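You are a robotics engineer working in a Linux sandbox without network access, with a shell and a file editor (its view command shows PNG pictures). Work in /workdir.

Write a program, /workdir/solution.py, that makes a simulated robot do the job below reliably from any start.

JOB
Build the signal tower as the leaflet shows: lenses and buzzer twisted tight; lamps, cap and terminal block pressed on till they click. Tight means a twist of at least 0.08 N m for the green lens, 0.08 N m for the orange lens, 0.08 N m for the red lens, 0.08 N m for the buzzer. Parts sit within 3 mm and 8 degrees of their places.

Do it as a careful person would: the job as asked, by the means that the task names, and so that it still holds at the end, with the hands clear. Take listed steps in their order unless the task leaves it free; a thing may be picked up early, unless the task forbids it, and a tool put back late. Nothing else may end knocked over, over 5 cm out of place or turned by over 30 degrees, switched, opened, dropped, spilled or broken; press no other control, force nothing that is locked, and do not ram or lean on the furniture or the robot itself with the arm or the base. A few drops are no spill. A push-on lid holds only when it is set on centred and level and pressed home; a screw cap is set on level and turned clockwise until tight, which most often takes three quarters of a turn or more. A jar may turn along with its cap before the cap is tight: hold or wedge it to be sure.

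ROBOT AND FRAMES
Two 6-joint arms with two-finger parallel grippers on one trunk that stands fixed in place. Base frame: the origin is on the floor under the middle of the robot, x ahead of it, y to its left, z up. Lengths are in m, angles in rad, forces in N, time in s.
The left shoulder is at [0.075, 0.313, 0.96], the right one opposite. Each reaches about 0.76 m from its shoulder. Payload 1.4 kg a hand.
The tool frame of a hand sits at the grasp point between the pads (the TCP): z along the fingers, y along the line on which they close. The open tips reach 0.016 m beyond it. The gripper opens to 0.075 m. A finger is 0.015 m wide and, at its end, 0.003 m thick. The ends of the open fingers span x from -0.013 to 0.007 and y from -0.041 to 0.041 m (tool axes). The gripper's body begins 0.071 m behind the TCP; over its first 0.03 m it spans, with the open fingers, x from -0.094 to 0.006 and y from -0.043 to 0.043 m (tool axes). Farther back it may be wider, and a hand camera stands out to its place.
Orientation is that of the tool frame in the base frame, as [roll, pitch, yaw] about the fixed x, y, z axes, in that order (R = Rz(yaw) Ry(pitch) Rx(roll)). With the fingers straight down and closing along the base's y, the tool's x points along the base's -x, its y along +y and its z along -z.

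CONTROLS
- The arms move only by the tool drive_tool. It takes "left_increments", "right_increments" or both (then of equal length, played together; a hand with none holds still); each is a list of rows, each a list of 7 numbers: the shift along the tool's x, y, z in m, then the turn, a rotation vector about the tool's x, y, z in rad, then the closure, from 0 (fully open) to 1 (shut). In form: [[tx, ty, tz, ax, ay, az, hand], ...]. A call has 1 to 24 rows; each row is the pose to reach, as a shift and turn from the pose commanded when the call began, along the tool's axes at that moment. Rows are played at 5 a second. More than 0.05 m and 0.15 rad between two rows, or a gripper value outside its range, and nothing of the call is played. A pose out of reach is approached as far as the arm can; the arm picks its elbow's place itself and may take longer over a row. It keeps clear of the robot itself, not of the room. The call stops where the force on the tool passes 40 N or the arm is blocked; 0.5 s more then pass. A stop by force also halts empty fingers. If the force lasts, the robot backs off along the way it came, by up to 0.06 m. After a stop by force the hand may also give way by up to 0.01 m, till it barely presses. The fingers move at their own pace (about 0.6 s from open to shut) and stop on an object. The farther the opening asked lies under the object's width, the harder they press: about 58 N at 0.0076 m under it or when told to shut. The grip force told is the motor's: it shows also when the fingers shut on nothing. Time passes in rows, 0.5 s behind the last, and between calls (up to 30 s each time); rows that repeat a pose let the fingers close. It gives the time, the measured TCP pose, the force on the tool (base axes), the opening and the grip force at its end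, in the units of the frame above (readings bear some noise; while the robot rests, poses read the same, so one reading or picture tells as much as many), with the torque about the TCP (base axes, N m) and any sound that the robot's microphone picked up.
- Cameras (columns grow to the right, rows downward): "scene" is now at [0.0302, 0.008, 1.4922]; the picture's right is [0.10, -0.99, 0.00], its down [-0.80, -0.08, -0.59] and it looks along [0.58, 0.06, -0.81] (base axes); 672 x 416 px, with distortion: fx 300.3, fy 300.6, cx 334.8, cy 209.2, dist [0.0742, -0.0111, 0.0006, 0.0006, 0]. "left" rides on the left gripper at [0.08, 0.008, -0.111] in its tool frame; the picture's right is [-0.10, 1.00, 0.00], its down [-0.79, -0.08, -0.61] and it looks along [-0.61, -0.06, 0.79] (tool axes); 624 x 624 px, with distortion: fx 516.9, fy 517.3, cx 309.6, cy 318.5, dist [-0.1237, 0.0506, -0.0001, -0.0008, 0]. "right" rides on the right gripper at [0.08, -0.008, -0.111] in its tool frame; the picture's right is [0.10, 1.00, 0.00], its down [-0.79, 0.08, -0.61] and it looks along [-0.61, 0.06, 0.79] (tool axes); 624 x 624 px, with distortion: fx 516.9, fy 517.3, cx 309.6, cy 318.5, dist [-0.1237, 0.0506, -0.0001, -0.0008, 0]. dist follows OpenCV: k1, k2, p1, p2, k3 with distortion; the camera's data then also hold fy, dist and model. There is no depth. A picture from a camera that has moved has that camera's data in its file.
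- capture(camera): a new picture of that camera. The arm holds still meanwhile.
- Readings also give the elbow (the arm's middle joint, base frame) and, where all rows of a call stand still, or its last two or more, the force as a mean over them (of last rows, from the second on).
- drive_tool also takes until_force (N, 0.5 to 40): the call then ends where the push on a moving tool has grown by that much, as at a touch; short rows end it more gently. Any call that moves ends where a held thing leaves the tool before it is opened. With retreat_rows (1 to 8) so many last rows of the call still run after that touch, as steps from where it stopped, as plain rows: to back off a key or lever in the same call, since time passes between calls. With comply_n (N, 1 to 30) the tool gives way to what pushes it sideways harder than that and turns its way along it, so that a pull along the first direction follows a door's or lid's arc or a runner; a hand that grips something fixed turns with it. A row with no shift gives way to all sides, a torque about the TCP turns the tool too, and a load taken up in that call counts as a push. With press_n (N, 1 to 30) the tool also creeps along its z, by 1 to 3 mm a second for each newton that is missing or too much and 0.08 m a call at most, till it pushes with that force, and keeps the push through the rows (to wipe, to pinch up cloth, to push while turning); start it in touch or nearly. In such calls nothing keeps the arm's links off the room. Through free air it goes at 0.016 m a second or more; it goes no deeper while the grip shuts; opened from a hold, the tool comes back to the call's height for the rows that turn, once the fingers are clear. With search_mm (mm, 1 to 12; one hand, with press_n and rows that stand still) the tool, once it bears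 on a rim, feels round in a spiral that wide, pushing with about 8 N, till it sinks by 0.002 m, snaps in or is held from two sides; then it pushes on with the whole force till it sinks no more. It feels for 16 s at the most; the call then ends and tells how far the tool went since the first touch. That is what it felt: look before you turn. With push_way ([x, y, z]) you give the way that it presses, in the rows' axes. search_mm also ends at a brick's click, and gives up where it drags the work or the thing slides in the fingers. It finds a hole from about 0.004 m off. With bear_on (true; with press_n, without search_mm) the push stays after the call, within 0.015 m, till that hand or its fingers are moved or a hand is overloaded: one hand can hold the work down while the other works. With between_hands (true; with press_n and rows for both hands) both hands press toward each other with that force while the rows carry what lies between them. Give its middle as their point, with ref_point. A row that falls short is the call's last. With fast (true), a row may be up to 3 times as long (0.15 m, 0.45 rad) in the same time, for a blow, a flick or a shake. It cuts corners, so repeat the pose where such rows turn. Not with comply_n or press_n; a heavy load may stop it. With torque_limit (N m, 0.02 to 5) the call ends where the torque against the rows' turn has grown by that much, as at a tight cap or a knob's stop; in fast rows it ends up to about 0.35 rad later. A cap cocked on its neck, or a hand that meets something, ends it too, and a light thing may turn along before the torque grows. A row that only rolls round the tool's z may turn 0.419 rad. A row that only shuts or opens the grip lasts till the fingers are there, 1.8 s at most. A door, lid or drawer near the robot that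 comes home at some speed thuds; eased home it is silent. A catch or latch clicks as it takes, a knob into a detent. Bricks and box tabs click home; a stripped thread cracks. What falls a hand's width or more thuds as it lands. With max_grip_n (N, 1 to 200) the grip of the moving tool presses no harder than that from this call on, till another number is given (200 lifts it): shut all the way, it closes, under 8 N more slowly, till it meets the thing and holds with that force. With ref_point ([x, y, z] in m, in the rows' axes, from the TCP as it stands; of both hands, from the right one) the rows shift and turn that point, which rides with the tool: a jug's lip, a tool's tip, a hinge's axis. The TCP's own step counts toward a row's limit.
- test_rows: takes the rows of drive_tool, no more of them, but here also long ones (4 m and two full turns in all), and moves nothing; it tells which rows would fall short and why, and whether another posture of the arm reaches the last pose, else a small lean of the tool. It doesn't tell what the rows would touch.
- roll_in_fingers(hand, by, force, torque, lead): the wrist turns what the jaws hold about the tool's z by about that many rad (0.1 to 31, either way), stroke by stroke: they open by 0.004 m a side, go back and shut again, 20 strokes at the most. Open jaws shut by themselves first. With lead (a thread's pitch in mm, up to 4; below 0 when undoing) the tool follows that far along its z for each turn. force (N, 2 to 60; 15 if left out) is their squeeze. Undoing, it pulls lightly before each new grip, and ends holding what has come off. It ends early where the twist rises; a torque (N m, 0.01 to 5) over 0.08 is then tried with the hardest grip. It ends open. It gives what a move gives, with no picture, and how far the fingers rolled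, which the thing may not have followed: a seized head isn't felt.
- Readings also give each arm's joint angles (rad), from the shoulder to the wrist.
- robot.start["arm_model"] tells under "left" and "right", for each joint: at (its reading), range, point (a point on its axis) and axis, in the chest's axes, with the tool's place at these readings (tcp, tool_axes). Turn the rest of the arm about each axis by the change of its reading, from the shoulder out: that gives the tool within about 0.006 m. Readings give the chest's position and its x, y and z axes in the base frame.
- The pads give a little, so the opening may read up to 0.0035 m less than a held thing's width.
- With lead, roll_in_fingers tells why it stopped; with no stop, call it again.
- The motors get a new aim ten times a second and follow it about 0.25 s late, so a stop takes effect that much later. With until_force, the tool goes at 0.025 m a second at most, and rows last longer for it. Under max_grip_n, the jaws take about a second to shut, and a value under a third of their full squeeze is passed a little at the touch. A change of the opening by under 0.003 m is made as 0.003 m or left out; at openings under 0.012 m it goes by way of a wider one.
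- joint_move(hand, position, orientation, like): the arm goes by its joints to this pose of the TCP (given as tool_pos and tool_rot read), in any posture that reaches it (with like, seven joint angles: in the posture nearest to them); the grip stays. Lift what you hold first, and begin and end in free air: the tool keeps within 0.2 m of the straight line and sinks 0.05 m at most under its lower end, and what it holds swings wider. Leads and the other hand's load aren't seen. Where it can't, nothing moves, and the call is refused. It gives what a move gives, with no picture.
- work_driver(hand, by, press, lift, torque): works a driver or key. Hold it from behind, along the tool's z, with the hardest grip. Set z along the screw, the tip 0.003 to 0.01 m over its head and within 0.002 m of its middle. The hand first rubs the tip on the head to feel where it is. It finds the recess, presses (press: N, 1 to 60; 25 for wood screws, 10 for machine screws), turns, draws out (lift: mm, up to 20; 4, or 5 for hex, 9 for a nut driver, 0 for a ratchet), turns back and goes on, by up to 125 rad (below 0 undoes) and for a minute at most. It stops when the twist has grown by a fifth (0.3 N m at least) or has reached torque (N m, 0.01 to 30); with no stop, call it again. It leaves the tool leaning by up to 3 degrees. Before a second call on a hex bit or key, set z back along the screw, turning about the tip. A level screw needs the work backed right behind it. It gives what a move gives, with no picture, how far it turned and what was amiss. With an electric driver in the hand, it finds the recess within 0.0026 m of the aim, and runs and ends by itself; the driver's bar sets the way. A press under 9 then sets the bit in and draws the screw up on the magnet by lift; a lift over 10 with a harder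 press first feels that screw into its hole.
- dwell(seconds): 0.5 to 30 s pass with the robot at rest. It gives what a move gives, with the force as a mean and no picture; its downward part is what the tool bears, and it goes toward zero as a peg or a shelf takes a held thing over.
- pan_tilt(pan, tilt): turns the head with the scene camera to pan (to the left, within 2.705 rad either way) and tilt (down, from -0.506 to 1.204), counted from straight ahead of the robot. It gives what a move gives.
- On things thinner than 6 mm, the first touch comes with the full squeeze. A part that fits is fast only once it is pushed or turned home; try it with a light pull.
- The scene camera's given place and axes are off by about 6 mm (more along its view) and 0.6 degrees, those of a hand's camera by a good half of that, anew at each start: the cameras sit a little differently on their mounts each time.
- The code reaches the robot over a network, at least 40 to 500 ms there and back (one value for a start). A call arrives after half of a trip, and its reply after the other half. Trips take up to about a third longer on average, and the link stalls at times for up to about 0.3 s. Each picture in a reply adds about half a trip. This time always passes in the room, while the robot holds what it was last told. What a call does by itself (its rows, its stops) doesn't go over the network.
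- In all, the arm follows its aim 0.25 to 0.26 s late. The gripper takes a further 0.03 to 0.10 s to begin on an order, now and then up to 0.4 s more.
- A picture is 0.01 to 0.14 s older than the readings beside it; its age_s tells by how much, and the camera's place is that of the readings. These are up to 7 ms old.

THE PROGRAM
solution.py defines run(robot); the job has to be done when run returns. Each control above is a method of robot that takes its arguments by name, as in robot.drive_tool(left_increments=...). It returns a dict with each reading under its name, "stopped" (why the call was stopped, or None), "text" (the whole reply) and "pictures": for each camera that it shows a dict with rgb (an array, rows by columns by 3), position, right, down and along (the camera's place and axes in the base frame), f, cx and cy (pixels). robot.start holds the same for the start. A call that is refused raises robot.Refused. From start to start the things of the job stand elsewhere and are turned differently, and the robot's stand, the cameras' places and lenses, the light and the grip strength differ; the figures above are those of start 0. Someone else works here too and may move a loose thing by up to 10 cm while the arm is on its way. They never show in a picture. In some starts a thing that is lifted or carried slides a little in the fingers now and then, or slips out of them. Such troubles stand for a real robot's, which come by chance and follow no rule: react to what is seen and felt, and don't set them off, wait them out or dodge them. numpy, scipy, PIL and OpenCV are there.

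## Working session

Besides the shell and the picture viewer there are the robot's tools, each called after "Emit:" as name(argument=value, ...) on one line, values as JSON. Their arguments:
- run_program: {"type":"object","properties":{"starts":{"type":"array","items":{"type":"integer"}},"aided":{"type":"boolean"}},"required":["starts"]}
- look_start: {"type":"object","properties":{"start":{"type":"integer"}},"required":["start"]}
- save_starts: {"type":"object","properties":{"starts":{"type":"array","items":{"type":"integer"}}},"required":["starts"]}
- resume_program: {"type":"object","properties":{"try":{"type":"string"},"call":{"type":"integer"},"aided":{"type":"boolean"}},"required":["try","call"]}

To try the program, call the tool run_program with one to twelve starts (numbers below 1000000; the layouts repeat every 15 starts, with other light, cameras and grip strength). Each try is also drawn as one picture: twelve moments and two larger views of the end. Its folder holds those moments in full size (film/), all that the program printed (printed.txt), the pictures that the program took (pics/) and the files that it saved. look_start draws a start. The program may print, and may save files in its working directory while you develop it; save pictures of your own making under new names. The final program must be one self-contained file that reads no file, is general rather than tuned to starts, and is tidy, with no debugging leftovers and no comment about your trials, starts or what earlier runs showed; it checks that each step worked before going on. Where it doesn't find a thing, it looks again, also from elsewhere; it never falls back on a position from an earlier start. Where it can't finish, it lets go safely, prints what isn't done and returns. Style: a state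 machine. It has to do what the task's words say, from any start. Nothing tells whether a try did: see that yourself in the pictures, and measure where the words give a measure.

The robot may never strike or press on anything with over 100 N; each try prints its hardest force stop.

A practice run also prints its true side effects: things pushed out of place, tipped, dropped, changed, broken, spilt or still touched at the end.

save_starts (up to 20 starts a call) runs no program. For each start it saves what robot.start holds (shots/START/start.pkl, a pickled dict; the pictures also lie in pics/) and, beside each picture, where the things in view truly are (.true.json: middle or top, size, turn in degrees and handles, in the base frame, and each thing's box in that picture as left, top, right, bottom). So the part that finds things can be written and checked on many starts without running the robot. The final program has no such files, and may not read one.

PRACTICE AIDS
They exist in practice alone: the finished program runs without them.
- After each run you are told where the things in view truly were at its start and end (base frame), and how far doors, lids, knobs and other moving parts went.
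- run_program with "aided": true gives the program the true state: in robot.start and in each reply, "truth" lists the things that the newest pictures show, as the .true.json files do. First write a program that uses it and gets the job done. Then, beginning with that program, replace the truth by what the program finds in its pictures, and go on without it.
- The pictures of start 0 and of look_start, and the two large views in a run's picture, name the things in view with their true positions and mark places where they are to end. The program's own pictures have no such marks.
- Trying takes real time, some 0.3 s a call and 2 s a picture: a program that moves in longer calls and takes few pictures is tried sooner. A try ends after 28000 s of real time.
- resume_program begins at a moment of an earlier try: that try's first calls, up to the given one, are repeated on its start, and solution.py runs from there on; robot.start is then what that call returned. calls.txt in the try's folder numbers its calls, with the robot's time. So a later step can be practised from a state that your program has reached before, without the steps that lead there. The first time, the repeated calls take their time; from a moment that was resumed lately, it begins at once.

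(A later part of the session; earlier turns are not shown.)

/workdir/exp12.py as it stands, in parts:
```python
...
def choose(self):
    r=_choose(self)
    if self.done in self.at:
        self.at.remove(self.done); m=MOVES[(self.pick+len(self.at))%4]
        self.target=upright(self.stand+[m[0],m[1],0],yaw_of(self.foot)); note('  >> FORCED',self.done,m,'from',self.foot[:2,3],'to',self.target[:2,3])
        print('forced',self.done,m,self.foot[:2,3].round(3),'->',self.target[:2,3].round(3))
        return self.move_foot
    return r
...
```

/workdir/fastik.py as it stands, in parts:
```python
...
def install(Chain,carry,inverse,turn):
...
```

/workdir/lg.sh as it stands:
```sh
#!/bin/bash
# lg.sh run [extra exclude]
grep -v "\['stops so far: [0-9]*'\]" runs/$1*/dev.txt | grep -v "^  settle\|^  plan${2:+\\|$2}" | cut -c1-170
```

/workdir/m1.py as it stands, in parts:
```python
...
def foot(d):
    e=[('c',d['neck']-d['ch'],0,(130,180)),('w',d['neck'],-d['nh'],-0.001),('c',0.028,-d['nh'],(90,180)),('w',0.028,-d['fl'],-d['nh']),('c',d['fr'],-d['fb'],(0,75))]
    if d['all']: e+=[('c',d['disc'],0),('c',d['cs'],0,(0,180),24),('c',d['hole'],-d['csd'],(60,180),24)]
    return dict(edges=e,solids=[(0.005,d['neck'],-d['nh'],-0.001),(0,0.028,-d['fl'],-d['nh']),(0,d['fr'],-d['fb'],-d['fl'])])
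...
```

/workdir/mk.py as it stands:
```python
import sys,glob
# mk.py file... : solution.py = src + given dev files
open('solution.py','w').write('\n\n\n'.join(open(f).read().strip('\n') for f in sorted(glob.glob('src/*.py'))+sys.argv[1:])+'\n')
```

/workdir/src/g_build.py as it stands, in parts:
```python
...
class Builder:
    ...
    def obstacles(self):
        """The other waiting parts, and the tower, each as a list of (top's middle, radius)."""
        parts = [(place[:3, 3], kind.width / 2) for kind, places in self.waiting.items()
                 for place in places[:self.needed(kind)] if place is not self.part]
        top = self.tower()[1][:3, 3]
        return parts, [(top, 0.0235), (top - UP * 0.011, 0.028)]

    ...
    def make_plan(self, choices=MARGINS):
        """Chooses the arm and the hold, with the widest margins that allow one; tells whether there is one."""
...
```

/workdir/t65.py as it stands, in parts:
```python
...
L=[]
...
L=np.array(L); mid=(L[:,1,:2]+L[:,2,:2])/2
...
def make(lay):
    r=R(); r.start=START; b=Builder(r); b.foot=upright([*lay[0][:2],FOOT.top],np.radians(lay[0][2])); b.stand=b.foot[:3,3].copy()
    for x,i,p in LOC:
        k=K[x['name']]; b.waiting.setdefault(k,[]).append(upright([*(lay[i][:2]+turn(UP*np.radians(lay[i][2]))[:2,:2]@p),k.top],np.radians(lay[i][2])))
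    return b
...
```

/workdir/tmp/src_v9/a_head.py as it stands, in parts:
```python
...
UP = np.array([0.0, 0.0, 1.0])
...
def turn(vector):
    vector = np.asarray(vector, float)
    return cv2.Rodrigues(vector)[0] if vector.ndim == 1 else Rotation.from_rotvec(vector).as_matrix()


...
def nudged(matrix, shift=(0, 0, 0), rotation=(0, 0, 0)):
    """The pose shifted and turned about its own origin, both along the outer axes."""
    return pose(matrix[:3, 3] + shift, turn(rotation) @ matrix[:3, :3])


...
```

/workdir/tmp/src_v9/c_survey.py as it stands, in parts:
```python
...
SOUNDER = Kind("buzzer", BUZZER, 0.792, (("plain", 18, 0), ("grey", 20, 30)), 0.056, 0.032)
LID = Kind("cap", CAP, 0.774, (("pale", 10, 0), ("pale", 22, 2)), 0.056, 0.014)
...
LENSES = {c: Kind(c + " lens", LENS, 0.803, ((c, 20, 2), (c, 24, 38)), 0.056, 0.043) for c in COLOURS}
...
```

```bash
cd /workdir; ./lg.sh 044_start12 | sed -n '/## choose 3/,/## choose 4/p' | grep -v stroke | cut -c1-150; echo; ./lg.sh 044_start1/ | sed -n '/## choose 3/,/## take 3/p' | cut -c1-150 | head -50
```

```text
## choose 3 green lens call 139 foot [453.7 119.4]
## approach 3 green lens call 139 foot [453.7 119.4]
  fit 46 see_part [2.4 2.7 0.1|0.4 -0.3 -0.0] sup 0.94 sc 0.63 n 375 0.8s
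## take 3 green lens call 141 foot [453.7 119.4]
  fit 47 see_part [0.2 0.2 1.1|0.4 -0.4 -0.0] sup 0.87 sc 0.54 n 504 0.5s
   hold w 54.7 tip-part (heading frame) [-3.7 0.1 -34.5] pitch 0.45 take-yaw 3.02
    take [162.7 211.2 -5.3|0.1 0.6 27.8] F [0.0, 0.0, -1.5] Tz -0.03 w 0.0545 29.3
## bring 3 green lens call 149 foot [453.7 119.4]
  fit 48 see_held [-0.1 0.0 0.3|0.3 -0.2 0.0] sup 0.86 sc 0.61 n 496 0.3s
  fit 49 see_held [-0.1 0.0 0.3|0.3 -0.2 -0.0] sup 0.86 sc 0.61 n 486 0.5s
  fit 50 see_tower [0.5 -0.2 0.7|0.0 0.6 -0.0] sup 0.79 sc 0.49 n 632 1.2s
## line_up 3 green lens call 153 foot [454.1 119.3]
  fit 51 see_held [-0.2 0.2 0.1|-0.1 0.1 0.0] sup 0.86 sc 0.60 n 498 0.4s
  fit 52 see_held [-0.2 0.2 0.2|-0.1 0.1 0.0] sup 0.86 sc 0.60 n 487 0.6s
  fit 53 see_tower [-2.0 0.5 0.2|-0.3 -0.6 0.0] sup 0.73 sc 0.49 n 483 0.7s
  fit 54 see_held [0.0 -0.0 -0.0|0.0 -0.0 -0.0] sup 0.86 sc 0.59 n 500 0.4s
  fit 55 see_held [0.0 -0.0 -0.0|0.0 0.0 -0.0] sup 0.86 sc 0.60 n 500 0.6s
  fit 56 see_tower [-0.4 0.3 0.4|-0.5 -1.0 0.0] sup 0.71 sc 0.48 n 474 0.7s
    line_up [0.3 -0.4 8.9|0.3 0.5 0.1] F [1.3, -0.6, -0.6] Tz 0.01 w 0.0545 28.9
## seat 3 green lens call 162 foot [452.4 119.9]
    seat [-0.9 0.1 4.2|-0.0 0.3 0.0] F [0.9, -0.4, 1.7] Tz 0.01 w 0.0545 29.1
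## back_off 3 green lens call 164 foot [452.4 119.9]
  fit 57 see_held [0.1 -0.0 -0.0|-0.0 0.0 0.0] sup 0.83 sc 0.58 n 492 0.4s
  fit 58 see_held [0.1 -0.0 -0.0|-0.0 0.0 0.0] sup 0.83 sc 0.58 n 492 0.6s
  fit 59 see_tower [0.4 -0.2 0.4|-0.6 -0.6 0.0] sup 0.80 sc 0.52 n 413 0.7s
    back_off [-3.8 1.3 8.1|0.2 1.0 0.0] F [-0.4, 0.3, -1.2] Tz -0.01 w 0.0545 29.3
## bring 3 green lens call 167 foot [452.7 119.8]
  fit 60 see_held [0.2 -0.1 -0.1|0.1 -0.1 0.0] sup 0.87 sc 0.60 n 491 0.3s
  fit 61 see_held [0.2 -0.1 -0.1|0.1 -0.1 0.0] sup 0.86 sc 0.60 n 491 0.5s
  fit 62 see_tower [0.8 -0.1 0.1|0.2 0.7 0.0] sup 0.81 sc 0.49 n 636 1.3s
## line_up 3 green lens call 170 foot [453.4 119.7]
  fit 63 see_held [-0.2 0.1 0.2|-0.1 0.1 0.0] sup 0.87 sc 0.60 n 487 0.3s
  fit 64 see_held [-0.2 0.2 0.2|-0.1 0.1 0.0] sup 0.87 sc 0.60 n 487 0.4s
  fit 65 see_tower [-0.9 0.2 -0.2|-0.1 -0.5 0.0] sup 0.68 sc 0.48 n 468 0.6s
    line_up [0.2 0.2 8.5|0.0 0.3 0.2] F [-0.3, 0.6, 1.2] Tz 0 w 0.0545 29
## seat 3 green lens call 173 foot [452.7 119.9]
    seat [0.5 -0.5 0.5|-0.2 -0.0 -0.0] F [1.3, -1.4, 2.9] Tz -0.02 w 0.0545 29.1
## twist 3 green lens call 175 foot [452.7 119.9]
## release 3 green lens call 205 foot [452.7 119.9]
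## check 3 green lens call 208 foot [452.7 119.9]
  fit 66 check [0.3 0.0 -0.3|-0.1 0.4 -0.0] sup 0.94 sc 0.69 n 435 0.4s
## choose 4 joint ring call 209 foot [452.7 119.9]
grep: runs/044_start1/*/dev.txt: No such file or directory
```

```bash
cd /workdir; grep -l "isn't where it was" runs/0[34]*/printed.txt | wc -l; ls -d runs/0[34]* | wc -l; for r in 030 033 034 035 036 040 042; do cat runs/${r}_*/printed.txt; done | grep -v "^The tower\|^Not done" | sort | uniq -c | sort -rn | head -40
```

```text
17
117
     13 terminal block: it isn't home
      9 terminal block: a pose is out of reach
      8 terminal block: it doesn't show in the fingers
      8 joint ring: it isn't home
      5 terminal block: the tower isn't where it was
      4 terminal block: its place is out of reach as it is held
      2 terminal block: no arm reaches both it and its place
      2 joint ring: the fingers didn't shut on it
      2 joint ring: it isn't where it was
      2 green lens: it isn't home
      2 buzzer: the right arm stopped: stopped in row 8 (right hand): the held thing left the tool; the commanded pose is now the measured one
      2 buzzer: the right arm stopped: stopped in row 13 (right hand): the held thing left the tool; the commanded pose is now the measured one
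      1 terminal block: the right arm stopped: a pose is out of reach
      1 red lens: the left arm stopped: stopped in row 14 (left hand): the held thing left the tool; the commanded pose is now the measured one
      1 red lens: it isn't where it was
      1 orange lens: the left arm stopped: stopped in row 13 (left hand): the held thing left the tool; the commanded pose is now the measured one
      1 orange lens: it isn't where it was
      1 orange lens: it isn't home
      1 joint ring: the right arm stopped: stopped in row 18 (right hand): the held thing left the tool; the commanded pose is now the measured one
      1 green lens: it isn't where it was
      1 green lamp: it isn't home
      1 cap: it isn't where it was
      1 buzzer: the right arm stopped: stopped in row 14 (right hand): the held thing left the tool; the commanded pose is now the measured one
      1 buzzer: the left arm stopped: stopped in row 10 (left hand): the held thing left the tool; the commanded pose is now the measured one
```

```bash
cd /workdir; grep -v "stops so far: [0-9]*'\]" runs/044_start1/dev.txt | sed -n '/## choose 3/,/## take 3/p' | cut -c1-150 | head -50; for f in $(grep -l "isn't where it was" runs/0[234]*/printed.txt); do echo $f $(grep "isn't where it was" $f | tr '\n' ';'); done
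```

```text
## choose 3 green lens call 120 foot [529.3 90.1]
  >> FORCED 3 (-0.04, 0) from [529.3 90.1] to [496.7 93.7]
  plan left 0.35 -0.0258 -0.42 part [558.5 287.1 803.0] 0
## move_foot 3 green lens call 120 foot [529.3 90.1]
  fit 44 see_tower [0.9 0.2 -0.5|0.2 0.1 0.0] sup 0.81 sc 0.53 n 713 1.6s
  fit 45 see_tower [-0.5 0.0 -0.5|0.2 0.1 0.0] sup 0.77 sc 0.51 n 801 0.6s
  settle 2 [0.4 -0.5 1.2|-0.2 -0.2 0.2] trim [-0.6 0.5 -2.9]
  drag True 4 [8.9 -0.9 0.3|-0.5 -0.3 0.8] w 0.0555
  XX move_foot 3 green lens Setback('the foot had to be moved')
## recover 3 green lens call 134 foot [496.7 93.7]
## survey 3 green lens call 138 foot [496.7 93.7]
  scene pic 32
## choose 3 green lens call 140 foot [518.8 94.5]
  plan left 0.35 -0.0262 -0.421 part [558.3 286.9 803.0] 0
## approach 3 green lens call 140 foot [518.8 94.5]
  fit 46 see_part [-12.3 11.5 6.3|1.1 -4.0 0.0] sup 0.00 sc 0.00 n 450 1.0s
  fit 47 see_part [48.9 59.9 -12.6|-13.7 -19.9 0.0] sup 0.00 sc 0.00 n 250 1.1s
  XX approach 3 green lens Setback("it isn't where it was")
## recover 3 green lens call 145 foot [518.8 94.5]
## survey 3 green lens call 147 foot [518.8 94.5]
  scene pic 35
## choose 3 green lens call 149 foot [516.3 97.2]
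  plan left 0.35 0.115 -0.418 part [542.3 355.5 803.0] 0
## approach 3 green lens call 149 foot [516.3 97.2]
  fit 48 see_part [-7.1 -1.2 -1.5|0.8 0.7 -0.0] sup 0.85 sc 0.45 n 411 1.0s
  plan left 0.35 0.115 -0.418 part [536.2 354.2 802.0] -0.00137
## take 3 green lens call 152 foot [516.3 97.2]
runs/021_start0/printed.txt terminal block: it isn't where it was;terminal block: it isn't where it was;terminal block: it isn't where it was;terminal block: it isn't where it was;terminal block: it isn't where it was;terminal block: it isn't where it was;terminal block: it isn't where it was;terminal block: it isn't where it was;
runs/021_start11/printed.txt terminal block: it isn't where it was;terminal block: it isn't where it was;terminal block: it isn't where it was;terminal block: it isn't where it was;terminal block: it isn't where it was;terminal block: it isn't where it was;terminal block: it isn't where it was;terminal block: it isn't where it was;
runs/021_start30/printed.txt terminal block: it isn't where it was;terminal block: it isn't where it was;terminal block: it isn't where it was;terminal block: it isn't where it was;terminal block: it isn't where it was;terminal block: it isn't where it was;terminal block: it isn't where it was;terminal block: it isn't where it was;
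runs/021_start36/printed.txt terminal block: it isn't where it was;terminal block: it isn't where it was;terminal block: it isn't where it was;terminal block: it isn't where it was;terminal block: it isn't where it was;terminal block: it isn't where it was;terminal block: it isn't where it was;terminal block: it isn't where it was;
runs/021_start4/printed.txt terminal block: it isn't where it was;terminal block: it isn't where it was;terminal block: it isn't where it was;terminal block: it isn't where it was;terminal block: it isn't where it was;terminal block: it isn't where it was;terminal block: it isn't where it was;terminal block: it isn't where it was;
runs/021_start41/printed.txt terminal block: it isn't where it was;terminal block: it isn't where it was;terminal block: it isn't where it was;terminal block: it isn't where it was;terminal block: it isn't where it was;terminal block: it isn't where it was;terminal block: it isn't where it was;terminal block: it isn't where it was;
runs/021_start45/printed.txt terminal block: the tower isn't where it was;terminal block: it isn't where it was;terminal block: it isn't where it was;terminal block: it isn't where it was;terminal block: it isn't where it was;terminal block: it isn't where it was;terminal block: it isn't where it was;terminal block: it isn't where it was;
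runs/021_start56/printed.txt terminal block: it isn't where it was;terminal block: it isn't where it was;terminal block: it isn't where it was;terminal block: it isn't where it was;terminal block: it isn't where it was;terminal block: it isn't where it was;terminal block: it isn't where it was;terminal block: it isn't where it was;
runs/023_start50/printed.txt buzzer: it isn't where it was;
runs/023_start58/printed.txt terminal block: it isn't where it was;terminal block: it isn't where it was;terminal block: it isn't where it was;terminal block: it isn't where it was;
runs/025_start63/printed.txt terminal block: it isn't where it was;terminal block: the tower isn't where it was;terminal block: the tower isn't where it was;
runs/025_start71/printed.txt terminal block: it isn't where it was;terminal block: the tower isn't where it was;terminal block: the tower isn't where it was;terminal block: the tower isn't where it was;terminal block: the tower isn't where it was;terminal block: the tower isn't where it was;
runs/026_start71/printed.txt terminal block: the tower isn't where it was;
runs/027_start46/printed.txt terminal block: the tower isn't where it was;
runs/028_start74/printed.txt orange lens: it isn't where it was;joint ring: it isn't where it was;joint ring: it isn't where it was;joint ring: it isn't where it was;
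runs/028_start75/printed.txt terminal block: the tower isn't where it was;cap: it isn't where it was;
runs/028_start78/printed.txt terminal block: the tower isn't where it was;
runs/033_start97/printed.txt terminal block: the tower isn't where it was;
runs/034_start113/printed.txt cap: it isn't where it was;
runs/034_start116/printed.txt terminal block: the tower isn't where it was;
runs/034_start119/printed.txt red lens: it isn't where it was;
runs/035_start121/printed.txt joint ring: it isn't where it was;joint ring: it isn't where it was;
runs/035_start123/printed.txt orange lens: it isn't where it was;
runs/036_start132/printed.txt terminal block: the tower isn't where it was;
runs/037_start142/printed.txt terminal block: the tower isn't where it was;
runs/041_start1/printed.txt green lens: it isn't where it was;green lens: it isn't where it was;green lens: it isn't where it was;green lens: it isn't where it was;green lens: it isn't where it was;green lens: it isn't where it was;
runs/041_start2/printed.txt green lens: it isn't where it was;green lens: it isn't where it was;green lens: it isn't where it was;green lens: it isn't where it was;green lens: it isn't where it was;green lens: it isn't where it was;green lens: it isn't where it was;
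runs/041_start5/printed.txt joint ring: it isn't where it was;joint ring: it isn't where it was;joint ring: it isn't where it was;joint ring: it isn't where it was;joint ring: it isn't where it was;joint ring: it isn't where it was;joint ring: it isn't where it was;joint ring: it isn't where it was;
runs/041_start6/printed.txt green lens: it isn't where it was;green lens: it isn't where it was;green lens: it isn't where it was;green lens: it isn't where it was;green lens: it isn't where it was;green lens: it isn't where it was;
runs/042_start159/printed.txt green lens: it isn't where it was;
runs/042_start161/printed.txt terminal block: the tower isn't where it was;
runs/042_start164/printed.txt terminal block: the tower isn't where it was;
runs/043_start11/printed.txt terminal block: the tower isn't where it was;
runs/044_start1/printed.txt green lens: it isn't where it was;
```

```bash
cd /workdir; cat > t71.py <<'E'
from t65 import *
import fastik
fastik.install(Chain,carry,inverse,turn)
def one(st):
    r=np.random.default_rng(st); out=[]
    b=make([L[st,0],L[st,1],L[st,2]])
    for i,s in enumerate(b.steps):
        b.done=i; b.reviewed=b.foot[:3,3].copy(); b.choose(); part=b.part; p0=part.copy()
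        if s.kind in(SOUNDER,LID,*LENSES.values()) or i==10:
            n=bad=0
            for t in range(60):
                a=r.uniform(0,2*np.pi); part[:]=nudged(p0,turn(UP*a)[:,0]*r.uniform(.05,.1))
                parts,tower=b.obstacles()
                if any(np.linalg.norm(c[:2]-part[:2,3])<rad+0.028+0.02 for c,rad in parts+tower): continue
                n+=1; b.yaw_known=False
                if not b.make_plan(): bad+=1
                if n>=8: break
            out.append((s.kind.name,bad,n))
            part[:]=p0
        b.waiting[s.kind]=[p for p in b.waiting[s.kind] if p is not part]
    return out
with Pool(2) as p:
    for st,o in enumerate(p.imap(one,range(15))): print(st,' '.join('%s %d/%d'%x for x in o),flush=True)
E
time python3 t71.py
```

```text
0 green lens 0/8 orange lens 0/8 red lens 1/8 joint ring 0/8 buzzer 0/8 cap 0/8
1 green lens 0/8 orange lens 0/8 red lens 0/8 joint ring 0/8 buzzer 0/8 cap 0/8
2 green lens 0/8 orange lens 0/8 red lens 0/8 joint ring 0/8 buzzer 0/8 cap 0/8
3 green lens 1/8 orange lens 0/8 red lens 0/8 joint ring 0/8 buzzer 0/8 cap 0/8
4 green lens 0/8 orange lens 0/8 red lens 0/8 joint ring 0/8 buzzer 0/8 cap 0/8
5 green lens 0/8 orange lens 0/8 red lens 0/8 joint ring 4/8 buzzer 0/8 cap 2/8
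6 green lens 0/8 orange lens 0/8 red lens 0/8 joint ring 0/8 buzzer 0/8 cap 0/8
7 green lens 0/8 orange lens 0/8 red lens 0/8 joint ring 0/8 buzzer 0/8 cap 0/8
8 green lens 0/8 orange lens 0/8 red lens 0/8 joint ring 0/8 buzzer 0/8 cap 0/8
9 green lens 0/8 orange lens 0/8 red lens 0/8 joint ring 0/8 buzzer 0/8 cap 0/8
10 green lens 0/8 orange lens 0/8 red lens 0/8 joint ring 0/8 buzzer 0/8 cap 0/8
11 green lens 0/8 orange lens 0/8 red lens 0/8 joint ring 0/8 buzzer 0/8 cap 0/8
12 green lens 0/8 orange lens 0/8 red lens 0/8 joint ring 0/8 buzzer 0/8 cap 0/8
13 green lens 0/8 orange lens 0/8 red lens 0/8 joint ring 0/8 buzzer 0/8 cap 0/8
14 green lens 0/8 orange lens 0/8 red lens 0/8 joint ring 0/8 buzzer 0/8 cap 0/8
real	0m57.112s
user	1m49.041s
sys	0m0.719s
```

```bash
cd /workdir; for f in $(grep -l "left the tool" runs/*/dev.txt); do echo "$f: $(grep -B30 -m1 'left the tool' $f | grep '^##' | tail -1) | $(grep -m1 'left the tool' $f | sed 's/.*stopped in//; s/the held.*tool \[/ tool [/' | cut -c1-90) | $(tail -1 $(dirname $f)/printed.txt | cut -c1-40)"; done; ls -d runs/*/ | wc -l
```

```text
runs/012_start0/dev.txt: ## take 1 joint ring call 69 |  row 3 (right hand): the held thing left the tool; the commanded pose is now the measured  | joint ring: the right arm stopped: stopp
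runs/018_start14/dev.txt: ## twist 11 buzzer call 496 foot [498.0 156.5] |  row 3 (left hand):  tool [511.3 145.3 931.2] w 0.0194 | The tower is built.
runs/018_start8/dev.txt: ## bring 6 orange lens call 296 foot [468.2 31.2] |  row 12 (left hand):  tool [420.0 382.3 808.0] w 0.0391 | The tower is built.
runs/023_start55/dev.txt: ## bring 11 buzzer call 472 foot [446.8 162.7] |  row 10 (left hand):  tool [490.7 16.3 802.1] w 0.0377 | The tower is built.
runs/025_start60/dev.txt: ## recover 0 terminal block call 41 foot [536.7 83.0] |  row 6 (left hand): the held thing left the tool; the commanded pose is now the '] | The tower is built.
runs/025_start63/dev.txt: ## recover 0 terminal block call 76 foot [541.4 102.5] |   !! 78 joint_move ['stopped (left hand):  tool [328.0 -336.1 1082.3] w 0.075 | Not done: terminal block, joint ring, gr
runs/033_start102/dev.txt: ## bring 11 buzzer call 455 foot [482.6 93.9] |  row 8 (right hand):  tool [636.5 -174.7 798.2] w 0.04 | The tower is built.
runs/033_start106/dev.txt: ## bring 6 orange lens call 244 foot [528.0 91.4] |  row 13 (left hand):  tool [458.3 374.4 807.2] w 0.0343 | The tower is built.
runs/035_start131/dev.txt: ## bring 11 buzzer call 478 foot [571.3 79.3] |  row 13 (right hand):  tool [524.6 -129.2 798.0] w 0.0301 | The tower is built.
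runs/036_start137/dev.txt: ## bring 9 red lens call 365 foot [505.6 41.7] |  row 14 (left hand):  tool [539.5 381.5 805.3] w 0.0254 | The tower is built.
runs/036_start138/dev.txt: ## bring 11 buzzer call 459 foot [556.3 12.8] |  row 14 (right hand):  tool [503.2 -181.9 800.1] w 0.0099 | The tower is built.
runs/040_start144/dev.txt: ## bring 4 joint ring call 202 foot [519.6 -31.7] |  row 18 (right hand):  tool [470.2 -121.3 906.0] w 0.0398 | Not done: joint ring, orange lamp, orang
runs/042_start154/dev.txt: ## bring 11 buzzer call 480 foot [420.9 138.4] |  row 13 (right hand):  tool [552.7 -153.1 799.9] w 0.0211 | The tower is built.
231
```

```bash
cd /workdir; cat src/b_shape.py src/c_see.py
```

```text
# ---------------------------------------------------------------- shapes of the parts

@dataclass
class Shape:
    """Edges that a camera can see, and the solids that hide them, in a thing's own frame.

    A profile is a list of (radius, height, weight) rows, from the top outward and down. Its
    corners count in full where they form an outline, and by their weight elsewhere.
    """
    profiles: list = field(default_factory=list)
    lines: list = field(default_factory=list)     # (from, to, weight)
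    tubes: list = field(default_factory=list)     # (inner radius, outer radius, bottom, top)
    blocks: list = field(default_factory=list)    # convex solids, as (normals, offsets)

    def __add__(self, other):
        return Shape(self.profiles + other.profiles, self.lines + other.lines,
                     self.tubes + other.tubes, self.blocks + other.blocks)

    def shifted(self, shift):
        """The shape moved in its own frame; round shapes move only along their axis."""
        return Shape([rows + [0, shift[2], 0] for rows in self.profiles],
                     [(a + shift, b + shift, weight) for a, b, weight in self.lines],
                     [(a, b, low + shift[2], high + shift[2]) for a, b, low, high in self.tubes],
                     [(normals, offsets + normals @ shift) for normals, offsets in self.blocks])

    def edges(self, eye, spacing):
        """Points, directions and weights along the edges that show from the eye."""
        found = [edge for rows in self.profiles for edge in profile_edges(rows, eye, spacing)]
        found += [line_edge(a, b, weight, spacing) for a, b, weight in self.lines]
        points, along, weights = (np.concatenate(column) for column in zip(*found))
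        seen = (weights > 0) & ~self.hides(points, eye)
        return points[seen], along[seen], weights[seen]

    def hides(self, points, eye, margin=-0.3 * MM):
        """Which of the points lie behind the solids, grown by the margin."""
        ray = eye - points + 1e-9
        hidden = np.zeros(len(points), bool)
        level = (ray[:, :2] ** 2).sum(1)
        nearest = -(points[:, :2] * ray[:, :2]).sum(1) / level
        miss = (points[:, :2] ** 2).sum(1) / level - nearest ** 2
        for inner, outer, low, high in self.tubes:
            ends = (np.array([[low - margin], [high + margin]]) - points[:, 2]) / ray[:, 2]
            half = np.sqrt(np.maximum((outer + margin) ** 2 / level - miss, 0))
            enter = np.maximum(np.maximum(ends.min(0), nearest - half), 0)
            leave = np.minimum(np.minimum(ends.max(0), nearest + half), 1)
            bore = np.sqrt(np.maximum((inner - margin) ** 2 * (inner > 0) / level - miss, 0))
            hidden |= (enter < leave) & ((enter < nearest - bore) | (leave > nearest + bore))
        for normals, offsets in self.blocks:
            rate = ray @ normals.T
            cross = (offsets + margin - points @ normals.T) / rate
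            enter = np.where(rate < 0, cross, 0).max(1)
            hidden |= np.maximum(enter, 0) < np.where(rate > 0, cross, 1).min(1)
        return hidden


def line_edge(a, b, weight, spacing):
    count = max(2, int(np.linalg.norm(b - a) / spacing))
    share = np.linspace(0, 1, count + 2)[1:-1, None]
    return a + share * (b - a), np.tile(unit(b - a), (count, 1)), np.full(count, float(weight))


def profile_edges(rows, eye, spacing):
    away, bearing = np.hypot(*eye[:2]), np.arctan2(eye[1], eye[0])
    steps = np.diff(rows[:, :2], axis=0)
    normals = np.c_[-steps[:, 1], steps[:, 0]]
    for (radius, height, weight), before, after in zip(rows[1:], normals, normals[1:]):
        angle = np.linspace(0, 2 * np.pi, max(12, int(2 * np.pi * radius / spacing)), endpoint=False)
        toward = np.c_[away * np.cos(angle) - radius, np.full(len(angle), eye[2] - height)]
        facing = (toward @ before > 0).astype(int) + (toward @ after > 0)
        convex = before[0] * after[1] - before[1] * after[0] < 0
        out = np.c_[np.cos(angle + bearing), np.sin(angle + bearing), np.zeros(len(angle))]
        yield (radius * out + UP * height, np.cross(UP, out),
               np.choose(facing, [0.0, float(convex), weight]))
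    for (radius, top, _), (other, bottom, _) in zip(rows, rows[1:]):
        if radius == other and top - bottom > 2 * MM and away > radius:
            for angle in bearing + np.array([1, -1]) * np.arccos(radius / away):
                side = radius * np.array([np.cos(angle), np.sin(angle), 0])
                yield line_edge(side + UP * top, side + UP * bottom, 1, spacing * 0.6)


def turned(profile, tubes):
    """A round shape from millimetres."""
    return Shape([np.array(profile) * [MM, MM, 1]], tubes=[tuple(np.array(t) * MM) for t in tubes])


def cuboid(low, high, solid=True):
    """A box from millimetres; one that isn't solid is only the rim of an opening."""
    low, high = np.array(low) * MM, np.array(high) * MM
    corners = [np.array([x, y, 0]) for x, y in
               ((low[0], low[1]), (high[0], low[1]), (high[0], high[1]), (low[0], high[1]))]
    sides = list(zip(corners, corners[1:] + corners[:1]))
    lines = [(a + UP * high[2], b + UP * high[2], 1) for a, b in sides]
    if not solid:
        return Shape(lines=lines)
    lines += [(a + UP * low[2], b + UP * low[2], 0.7) for a, b in sides]
    lines += [(a + UP * low[2], a + UP * high[2], 1) for a in corners]
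    return Shape(lines=lines, blocks=[(np.vstack([np.eye(3), -np.eye(3)]), np.r_[high, -low])])


# Each part's origin is the middle of its top.
POST = turned([(4.2, -9, 0), (4.2, -1.2, 0.5), (5.4, 0, 0.3), (19.7, 0, 1), (22.2, 0, 0),
               (23.5, -1.3, 0), (23.5, -11, 0), (27.5, -11, 0), (28, -11.5, 0), (28, -35, 0),
               (32, -35, 0), (34, -37, 0), (34, -39, 0), (0, -39, 0)],
              [(4.2, 22.2, -11, -1.2), (5.4, 22.2, -1.5, 0), (4.2, 23.5, -11.5, -1.3),
               (0, 28, -36, -11.5), (0, 34, -39, -37)])
LENS = turned([(20, -20, 0), (20, 0, 0.7), (22.4, 0, 0), (23.6, -1.5, 0), (23.6, -10.8, 0.3),
               (28, -10.8, 0.2), (28, -43.1, 0), (24, -43.1, 0)],
              [(20, 22.4, -2, 0), (20, 23.6, -12, -1.5), (20, 28, -43.1, -10.8)])
LAMP = turned([(4.2, -9, 0), (4.2, -1.2, 0.4), (5.7, 0, 0.3), (7.1, 0, 0.6), (13, 0, 0.4),
               (13, -11.7, 0), (13.1, -11.7, 0), (13.1, -37, 0), (0, -37, 0)],
              [(5.7, 13, -12, 0), (4.2, 13, -10, -1.2), (0, 13.1, -37, -9)])
RING = turned([(26, -4.9, 0), (24.85, -4.9, 0), (24.85, 0, 0.1), (28, 0, 0.1), (28, -4.9, 0), (26, -4.9, 0)],
              [(24.85, 28, -4.9, 0)])
BUZZER = turned([(0, 0, 0), (22.2, 0, 0.2), (23.5, -1.3, 0.2), (23.5, -5.7, 0), (27.2, -5.7, 0),
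                 (28, -6.4, 0.2), (28, -32, 0), (0, -32, 0)],
                [(0, 22.2, -2, 0), (0, 23.5, -7, -1.3), (0, 28, -32, -6.4)])
CAP = turned([(0, 0, 0), (26, 0, 0.2), (28, -2.1, 0.2), (28, -14, 0), (0, -14, 0)],
             [(0, 26, -2.2, 0), (0, 28, -14, -2.1)])
BLOCK = cuboid((-17, -7.05, -17.7), (17, 7.05, 0))
TONGUE = cuboid((-14, -3.8, -25.6), (14, 3.8, -17.7))
HEADER = cuboid((-18.1, -8, -10), (18.1, 8, 0)) + cuboid((-14.5, -4.5, 0), (14.5, 4.5, 0), solid=False)
HEADER_AT = np.array([52.2, -35.0, -28.5]) * MM      # from the top of the post
PLATE = cuboid((-75, -60, -51), (75, 60, -39.6)) + HEADER.shifted(HEADER_AT)
RAILS = cuboid((-30, 10.5, -12), (30, 15.5, -5)) + cuboid((-30, -15.5, -12), (30, -10.5, -5))

FINGER_OUTLINE = MM * np.array([(6.8, 18.7, -39.0), (6.7, 7.4, -11.7), (6.5, 2.6, 16.2), (5.1, 0.2, 16.9),
                                (-7.5, -0.4, 13.1), (-41.0, 1.5, -24.9)])
FINGER_SOLID = MM * np.array([(6.8, 18.7, -39.0), (6.5, 2.6, 16.2), (5.1, 0.2, 16.9), (-7.5, 0.0, 13.1),
                              (-7.5, 2.6, 13.1), (-65.0, 2.9, -52.0), (-65.0, 24.0, -52.0),
                              (6.8, 2.9, -52.0), (6.8, 24.0, -52.0)])


def fingers(opening):
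    """Both fingers in the tool's frame, outlined as the hand's camera sees them."""
    shape = Shape()
    for side in (1, -1):
        outline, solid = ((rows + [0, opening / 2, 0]) * [1, side, 1] for rows in (FINGER_OUTLINE, FINGER_SOLID))
        faces = ConvexHull(solid).equations
        shape += Shape(lines=[(a, b, 1) for a, b in zip(outline, outline[1:])],
                       blocks=[(faces[:, :3], -faces[:, 3])])
    return shape

# ---------------------------------------------------------------- fitting shapes to pictures

def ramp(values, none, full):
    return np.clip((values - none) / (full - none), 0, 1)


def tints(colours):
    """How well white-balanced colours agree with each tint, from 0 to 1."""
    r, g, b = np.moveaxis(colours + 0.02, -1, 0)
    light = (r + g + b) / 3
    plain = ramp(np.abs(r - b) / light + np.abs(g - b) / light, 0.55, 0.25)
    yellowness = (g - b) / np.maximum(r - b, 0.02)
    return {"green": ramp((g - np.maximum(r, b)) / g, 0.04, 0.22),
            "red": ramp((r - g) / r, 0.2, 0.4) * ramp(yellowness, 0.32, 0.2),
            "orange": ramp((r - b) / r, 0.45, 0.62) * ramp(yellowness, 0.2, 0.32) * ramp(r - g, 0.1, 0.2),
            "wood": ramp((r - b) / r, 0.2, 0.3) * ramp(yellowness, 0.3, 0.45) * ramp(light, 0.5, 0.7),
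            "dark": plain * ramp(light, 0.6, 0.35),
            "black": ramp(light, 0.42, 0.3) * ramp(np.ptp(colours, axis=-1), 0.12, 0.07),
            "plain": plain * ramp(light, 0.4, 0.6),
            "grey": plain * ramp(light, 0.15, 0.3) * ramp(light, 0.9, 0.65),
            "pale": plain * ramp(light, 0.7, 1.15)}


class View:
    """A picture with its lens and the place of its camera."""
    BINS = 12

    def __init__(self, picture, place=None):
        if place is None:
            axes = np.column_stack([picture[name] for name in ("right", "down", "along")])
            place = pose(picture["position"], Rotation.from_matrix(axes).as_matrix())
        self.place = place
        self.focal = np.array([picture["f"], picture.get("fy", picture["f"])])
        self.centre = np.array([picture["cx"], picture["cy"]])
        self.distortion = np.array(picture.get("dist", np.zeros(5)), float)
        self.rgb = np.asarray(picture["rgb"])
        self.image = cv2.GaussianBlur(self.rgb.astype(np.float32), (0, 0), 0.8)
        self.covers = []      # (shape, pose) of things that may hide what is looked for
        self.mask = None      # where the colour is that of the thing looked for
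        self._edge_maps = {}

    def only(self, tint):
        """The same view, for finding a thing of this colour."""
        if tint is None:
            return self
        pixels = self.image[::6, ::6].reshape(-1, 3)
        strength = np.ptp(pixels, axis=1) / (pixels.max(1) + 1)
        white = np.percentile(pixels[strength <= np.percentile(strength, 30)], 75, axis=0)
        black = 0.85 * np.percentile(pixels, 1, axis=0)
        shares = tints(np.maximum(self.image - black, 0) / (white - black))
        likeness = np.maximum(np.minimum(2 * shares[tint], 1), 0.5 * shares["black"])      # shadow hides colour
        view = copy.copy(self)
        view.mask = cv2.dilate(likeness.astype(np.float32), np.ones((5, 5), np.uint8))
        view._edge_maps = {}
        return view

    @property
    def eye(self):
        return self.place[:3, 3]

    def project(self, points):
        local = (np.asarray(points) - self.eye) @ self.place[:3, :3]
        x, y = np.moveaxis(np.clip(local[..., :2] / np.maximum(local[..., 2:], 1e-3), -2, 2), -1, 0)
        k1, k2, p1, p2, k3 = self.distortion
        r2 = x * x + y * y
        gain = 1 + r2 * (k1 + r2 * (k2 + r2 * k3))
        return np.stack([x * gain + 2 * p1 * x * y + p2 * (r2 + 2 * x * x),
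                         y * gain + 2 * p2 * x * y + p1 * (r2 + 2 * y * y)], -1) * self.focal + self.centre

    def inside(self, pixels, border=4):
        size = np.array(self.rgb.shape[1::-1])
        return ((pixels >= border) & (pixels <= size - 1 - border)).all(-1)

    def covered(self, points):
        hidden = np.zeros(len(points), bool)
        for shape, place in self.covers:
            back = inverse(place)
            hidden |= shape.hides(carry(back, points), carry(back, self.eye), 0.7 * MM)
        return hidden

    def sample(self, pixels, image=None):
        pixels = np.atleast_2d(pixels).astype(np.float32)
        grid = pixels if pixels.ndim == 3 else pixels[None]
        values = cv2.remap(self.image if image is None else image, grid[..., 0], grid[..., 1],
                           cv2.INTER_LINEAR, borderMode=cv2.BORDER_REPLICATE)
        return values if pixels.ndim == 3 else values[0]

    def outline(self, shape, place, spacing):
        """The shape's visible edge points (own frame), their pixels, normals and weights."""
        points, along, weights = shape.edges(carry(inverse(place), self.eye), spacing)
        world = carry(place, points)
        pixels = self.project(world)
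        tangent = unit(self.project(carry(place, points + 1e-4 * along)) - pixels)
        seen = self.inside(pixels) & ~self.covered(world)
        return points[seen], pixels[seen], (tangent[:, ::-1] * [1, -1])[seen], weights[seen]

    def fill(self, shape, place):
        """How much of the shape's silhouette has the colour that counts."""
        if self.mask is None:
            return 1.0
        across, up, _ = sight_axes(self, place[:3, 3])
        points = place[:3, 3] + np.mgrid[-60:60:2, -60:60:2].reshape(2, -1).T * MM @ np.array([across, up])
        back = inverse(place)
        points = points[shape.hides(carry(back, 2 * points - self.eye), carry(back, self.eye))]
        pixels = self.project(points[~self.covered(points)])
        return float(self.sample(pixels, self.mask).mean()) if len(pixels) else 0.0

    def edge_maps(self, cell):
        """Edge strength for each direction, on a grid of cells this many pixels wide."""
        if cell not in self._edge_maps:
            image = self.image
            for _ in range(int(np.log2(cell)) - 1):
                image = cv2.pyrDown(image)
            gx = cv2.Sobel(image, cv2.CV_32F, 1, 0, scale=1 / 8)
            gy = cv2.Sobel(image, cv2.CV_32F, 0, 1, scale=1 / 8)
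            xx, xy, yy = (cv2.GaussianBlur(np.einsum("ijk,ijk->ij", a, b), (0, 0), 0.8)
                          for a, b in ((gx, gx), (gx, gy), (gy, gy)))
            mask = 1 if self.mask is None else cv2.resize(self.mask, xx.shape[::-1], interpolation=cv2.INTER_AREA)
            maps = []
            for angle in np.arange(self.BINS) * np.pi / self.BINS:
                c, s = float(np.cos(angle)), float(np.sin(angle))
                across = c * c * xx + 2 * c * s * xy + s * s * yy
                strength = saturate(np.sqrt(np.maximum(across - 8 * (xx + yy - across), 0)))
                maps.append(cv2.pyrDown(strength * (0.3 + 0.7 * mask)))
            self._edge_maps[cell] = np.array(maps)
        return self._edge_maps[cell]

    def nearest_edges(self, pixels, normals, reach):
        """Along each normal: how far off the likeliest edge lies, and how strong it is."""
        steps = np.arange(-reach - 1, reach + 1.01, 0.5)
        line = pixels[:, None] + steps[:, None] * normals[:, None]
        side = (normals[:, ::-1] * [1, -1])[:, None]
        profile = sum(self.sample(line + k * side) for k in (-1.5, 0, 1.5)) / 3
        slope = np.linalg.norm(profile[:, 2:] - profile[:, :-2], axis=2)
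        inner, steps = slope[:, 1:-1], steps[2:-2]
        peak = (inner >= slope[:, 2:]) & (inner > slope[:, :-2])
        merit = peak * saturate(inner) * np.exp(-0.5 * (steps / (0.8 * reach)) ** 2)
        best, row = merit.argmax(1), np.arange(len(pixels))
        a, b, c = (slope[row, best + k] for k in range(3))
        offset = steps[best] + np.clip(0.25 * (a - c) / np.minimum(a - 2 * b + c, -1e-6), -0.5, 0.5)
        return offset, b * (merit.max(1) > 0)


def saturate(slope):
    return slope / (slope + 8.0)


@dataclass
class Fit:
    place: np.ndarray
    score: float       # mean edge strength under the outline
    support: float     # share of the outline that lies on an edge
    count: int

    @property
    def merit(self):
        return self.score * (0.5 + self.support)


def sight_axes(view, point):
    """Unit vectors across (level), up and along the line of sight to a point."""
    along = unit(point - view.eye)
    across = unit(np.cross(along, UP))
    return across, np.cross(across, along), along


def sweep(view, shape, place, cell, steps, counts):
    """Scores a grid of placings round this one; gives the best shift for each of the others.

    The grid's axes are: across the picture, along the line of sight, two tilts and the spin.
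    """
    origin = place[:3, 3]
    across, up, along = sight_axes(view, origin)
    metres = np.linalg.norm(origin - view.eye) / view.focal[0]
    points, _, normals, weights = view.outline(shape, place, (6 + 1.5 * cell) * metres)
    if len(points) < 10:
        return []
    bins = np.round(np.arctan2(normals[:, 1], normals[:, 0]) / np.pi * view.BINS).astype(int) % view.BINS
    grid = np.array(list(itertools.product(*(range(-n, n + 1) for n in counts[1:])))) * steps[1:]
    origins = origin + grid[:, :1] * along
    axes = turn(grid[:, 1:] @ np.array([across, np.cross(UP, across), place[:3, 2]])) @ place[:3, :3]
    pixels = view.project(points @ axes.transpose(0, 2, 1) + origins[:, None])
    radius = counts[0]
    width = 2 * radius + 1
    maps = np.pad(view.edge_maps(cell), ((0, 0), (width, width), (width, width)))
    windows = sliding_window_view(maps, (width, width), axis=(1, 2))
    cells = np.clip(np.round(pixels / cell).astype(int) + width - radius, 0, np.array(windows.shape[2:0:-1]) - 1)
    shares = (weights / weights.sum()).astype(np.float32)
    scores = np.array([shares @ windows[bins, c[:, 1], c[:, 0]].reshape(len(c), -1) for c in cells])
    offsets = cell * (np.array(np.divmod(scores.argmax(1), width))[::-1].T - radius)
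    slopes = (view.project(origin + MM * np.array([across, up])) - view.project(origin)) / MM
    origins = origins + offsets @ np.linalg.inv(slopes) @ np.array([across, up])
    return [(score, pose(*placing)) for score, *placing in zip(scores.max(1), origins, axes)]


def candidates(view, shape, guess, shift, tilt, spin, keep):
    """The best placings of the shape near the guess, by a search from coarse to fine."""
    distance = np.linalg.norm(guess[:3, 3] - view.eye)
    pixels = view.project(carry(guess, shape.edges(carry(inverse(guess), view.eye), 5 * MM)[0]))
    size = np.linalg.norm(pixels - pixels.mean(0), axis=1).max()
    per_pixel = np.array([distance / view.focal[0], 1.5 * distance / size, 2 / size, 2 / size, 1.5 / size])
    extents = np.array([shift, shift, tilt, tilt, spin])
    cell = 2
    while cell < size / 20 and shift > 6 * cell * per_pixel[0]:
        cell *= 2
    counts = np.ceil(extents / (cell * per_pixel) - 0.3).astype(int)
    beam = [guess]
    while cell >= 2:
        found = [item for place in beam for item in sweep(view, shape, place, cell, cell * per_pixel, counts)
                 if abs(item[1][2, 3] - guess[2, 3]) < 1.1 * shift + 0.005]
        apart = 1.6 * cell * np.repeat(per_pixel[1:3], 3) * [0.5, 0.5, 0.5, 1, 1, 1]
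        beam = []
        for _, place in sorted(found, key=lambda item: -item[0])[:10 * keep * cell]:
            if len(beam) < keep * cell // 2 and all(
                    np.linalg.norm(difference(place, other) / apart) > 1 for other in beam):
                beam.append(place)
        counts = np.minimum(counts, 1) * [3, 1, 1, 1, 1]
        cell //= 2
    return beam


def refine(view, shape, place, guess, spread, reaches=(4, 3, 2, 1.5, 1.5)):
    """Pulls the shape onto the picture's edges; spread is how far it may be from the guess."""
    spacing = 4 * np.linalg.norm(place[:3, 3] - view.eye) / view.focal[0]
    for reach in reaches:
        points, pixels, normals, weights = view.outline(shape, place, spacing)
        if len(points) < 20:
            return Fit(place, 0.0, 0.0, len(points))
        offsets, slopes = view.nearest_edges(pixels, normals, reach)
        world = carry(place, points)
        pull = np.stack([((view.project(world + 1e-5 * axis) - pixels) * normals).sum(1) / 1e-5
                         for axis in np.eye(3)], 1)
        rates = np.hstack([pull, np.cross(world - place[:3, 3], pull)])
        own = np.kron(np.eye(2), place[:3, :3].T)
        prior = own.T @ np.diag(1 / np.square(spread)) @ own
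        step = np.zeros(6)
        for _ in range(4):
            trust = weights * saturate(slopes) / (1 + ((rates @ step - offsets) / (0.3 * reach)) ** 2)
            step = np.linalg.solve(rates.T @ (trust[:, None] * rates) + prior,
                                   rates.T @ (trust * offsets) + prior @ difference(guess, place))
        place = nudged(place, step[:3], step[3:])
    close = np.exp(-0.5 * ((rates @ step - offsets) / 0.8) ** 2)
    fill = view.fill(shape, place)
    return Fit(place, fill ** 2 * float(np.average(saturate(slopes) * close, weights=weights)),
               ramp(fill, 0.5, 0.75) * float(np.average((slopes > 2.5) & (close > 0.5), weights=weights)), len(points))


def locate(view, shape, guess, shift, tilt, spin=0.0, keep=4):
    """The best fit of the shape within about this shift, tilt and spin of the guess."""
    spread = np.array([shift / 2] * 3 + [tilt / 2 + 1e-4] * 2 + [spin / 2 + 1e-4])
    sectors = max(1, int(np.ceil(spin / 0.27)))
    starts = [guess]
    for angle in spin * (2 * np.arange(sectors) + 1 - sectors) / sectors:
        for reach in (shift, shift / 3) if shift > 0.018 else (shift,):
            starts += candidates(view, shape, guess @ upright((0, 0, 0), angle), reach, tilt, spin / sectors, keep)
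    fits = [refine(view, shape, start, guess, spread) for start in starts]
    most = max(fit.count for fit in fits)
    return max(fits, key=lambda fit: fit.merit * min(1.0, fit.count / (0.85 * most + 1)))
```

```bash
cd /workdir; cat src/c_survey.py; python3 mk.py; python3 -m pyflakes solution.py 2>&1 | head; python3 - <<'E'
import ast,re
s=open('/workdir/solution.py').read(); t=ast.parse(s)
names=set()
for n in ast.walk(t):
    if isinstance(n,(ast.FunctionDef,ast.ClassDef)): names.add(n.name)
    if isinstance(n,ast.Assign):
        for x in n.targets:
            for y in ast.walk(x):
                if isinstance(y,ast.Name): names.add(y.id)
                if isinstance(y,ast.Attribute): names.add(y.attr)
    if isinstance(n,(ast.Import,ast.ImportFrom)):
        for a in n.names: names.add(a.asname or a.name)
print([n for n in names if len(re.findall(r'\b'+n+r'\b',s))<2])
E
awk 'length>120' solution.py; wc solution.py
```

```text
# ---------------------------------------------------------------- the parts, and the survey from the head

BOARD_TOP = 0.76
FLOORS = np.array([BOARD_TOP, 0.7515, 0.74])      # the boards, the foot's plate, the bench


@dataclass(frozen=True, eq=False)
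class Kind:
    name: str
    shape: Shape
    top: float         # height of its top where it waits
    spots: tuple       # circles inside it, as (tint, radius, depth) in millimetres
    width: float       # across the fingers
    height: float
    round: bool = True

    @property
    def colour(self):
        """The tint that tells it from its background close up, if one does."""
        return {"line": "black", "pale": None, "plain": None}.get(self.spots[0][0], self.spots[0][0])

    def level_near(self, top, doubt):
        """The likeliest height at which its top has come to rest."""
        if abs(top - self.top) < 0.0045 + doubt:
            return self.top
        return min((self.top, *(FLOORS + self.height)), key=lambda level: abs(level - top))


COLOURS = ("green", "orange", "red")
FOOT = Kind("foot", POST, 0.791, (("pale", 10, 0), ("dark", 24, 30)), 0.056, 0.039)
SOCKET = Kind("header", HEADER, 0.7625, (("green", 5, 2), ("green", 7, 8)), 0.036, 0.011, False)
TERMINAL = Kind("terminal block", BLOCK, 0.778, (("green", 5, 2), ("green", 6, 14)), 0.034, 0.026, False)
JOINT = Kind("joint ring", RING, 0.772, (("line", 26, 2),), 0.056, 0.005)
SOUNDER = Kind("buzzer", BUZZER, 0.792, (("plain", 18, 0), ("grey", 20, 30)), 0.056, 0.032)
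LID = Kind("cap", CAP, 0.774, (("pale", 10, 0), ("pale", 22, 2)), 0.056, 0.014)
LAMPS = {c: Kind(c + " lamp", LAMP, 0.797, ((c, 9, 2), (c, 9, 32)), 0.026, 0.037) for c in COLOURS}
LENSES = {c: Kind(c + " lens", LENS, 0.803, ((c, 20, 2), (c, 24, 38)), 0.056, 0.043) for c in COLOURS}


class Survey:
    """Finds the parts in a picture from the head, by their colours and then their outlines."""
    ZOOM = 3
    STEP = 0.005
    GRID = np.stack(np.meshgrid(np.arange(0.24, 0.77, STEP), np.arange(-0.56, 0.72, STEP), [0.0],
                                indexing="ij"), -1)[:, :, 0]

    def __init__(self, picture, misses):
        self.misses = misses      # (name, position) where a closer look didn't find the thing
        rgb = cv2.resize(np.asarray(picture["rgb"]), None, fx=self.ZOOM, fy=self.ZOOM, interpolation=cv2.INTER_CUBIC)
        self.view = View({**picture, "rgb": rgb})
        self.view.focal *= self.ZOOM
        self.view.centre = (self.view.centre + 0.5) * self.ZOOM - 0.5
        table = self.view.sample(self.view.project(self.GRID[15:-15, 40:-40] + UP * 0.75)).reshape(-1, 3)
        strength = np.ptp(table, axis=1) / (table.max(1) + 1)
        colours = self.view.image / np.median(table[strength <= np.median(strength)], axis=0)
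        self.tints = {name: values.astype(np.float32) for name, values in tints(colours).items()}
        light = colours[..., 0]
        around = cv2.morphologyEx(light, cv2.MORPH_CLOSE, np.ones((6 * self.ZOOM + 1,) * 2, np.uint8))
        self.tints["line"] = ramp(light / (around + 0.02), 0.9, 0.5)

    def share(self, tint, radius, height):
        """For each grid point: how much of a level circle round it shows the tint."""
        layer = self.view.sample(self.view.project(self.GRID + UP * height), self.tints[tint])
        circle = ramp(np.abs(np.hypot(*np.mgrid[-11:12, -11:12]) - radius / self.STEP), 1.0, 0.0)
        return cv2.filter2D(layer, -1, circle / circle.sum())

    def spot(self, kind, allowed, on_board=True):
        """Likely places of the kind among the allowed grid points, as (merit, pose), best first."""
        likeness = allowed * np.prod([self.share(tint, radius * MM, kind.top - depth * MM)
                                      for tint, radius, depth in kind.spots], axis=0).clip(0) ** (1 / len(kind.spots))
        if on_board:
            likeness *= 0.4 + 0.6 * ramp(self.share("wood", 0.045, BOARD_TOP), 0.05, 0.3)
        left, found = likeness.copy(), []
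        while left.max() > 0.12 and len(found) < 60:
            point = self.GRID.reshape(-1, 3)[left.argmax()]
            left[self.distance_to(point) < 0.02] = 0
            score, place = 0.4, pose(point + UP * kind.top)
            if kind.width > 0.05:
                _, place = max(sweep(self.view, kind.shape, place, 4, np.zeros(5), [4, 0, 0, 0, 0]),
                               key=lambda item: item[0], default=(0.0, place))
                score = refine(self.view, kind.shape, place, place, [0.004] * 3 + [0.01] * 3, (4, 2, 1.5)).merit
                ray = place[:3, 3] - self.view.eye
                place[:3, 3] = self.view.eye + ray * (kind.top - self.view.eye[2]) / ray[2]
            found.append((score * likeness.flat[self.distance_to(place[:3, 3]).argmin()], place))
        chosen = []
        for merit, place in sorted(found, key=lambda item: -item[0] * self.credit(kind, item[1])):
            if merit > 0.03 and all(np.linalg.norm((place - other)[:2, 3]) > 0.035 for _, other in chosen):
                chosen.append((merit, place))
        return chosen

    def credit(self, kind, place):
        return 0.25 ** sum(name == kind.name and np.linalg.norm(position[:2] - place[:2, 3]) < 0.03
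                           for name, position in self.misses)

    def rule_out(self, shape, place):
        """Wipes a thing that is accounted for from the picture."""
        points = shape.edges(carry(inverse(place), self.view.eye), 3 * MM)[0]
        hull = cv2.convexHull(self.view.project(carry(place, points)).astype(np.int32))
        for values in self.tints.values():
            cv2.fillPoly(values, [hull], 0)
            cv2.polylines(values, [hull], True, 0, 3 * self.ZOOM)

    def distance_to(self, point):
        return np.linalg.norm(self.GRID[..., :2] - point[:2], axis=-1)
python3.13: No module named pyflakes
['__add__']
 1676 10129 83965 solution.py
```

```bash
cd /workdir; rm -rf tmp/src_v10; cp -r src tmp/src_v10; python3 mk.py; python3 -c "import solution"; grep -c "dev" solution.py; md5sum solution.py
```

```text
0
6f27a59e04e64b5c30def2aafd7f5e1a  solution.py
```

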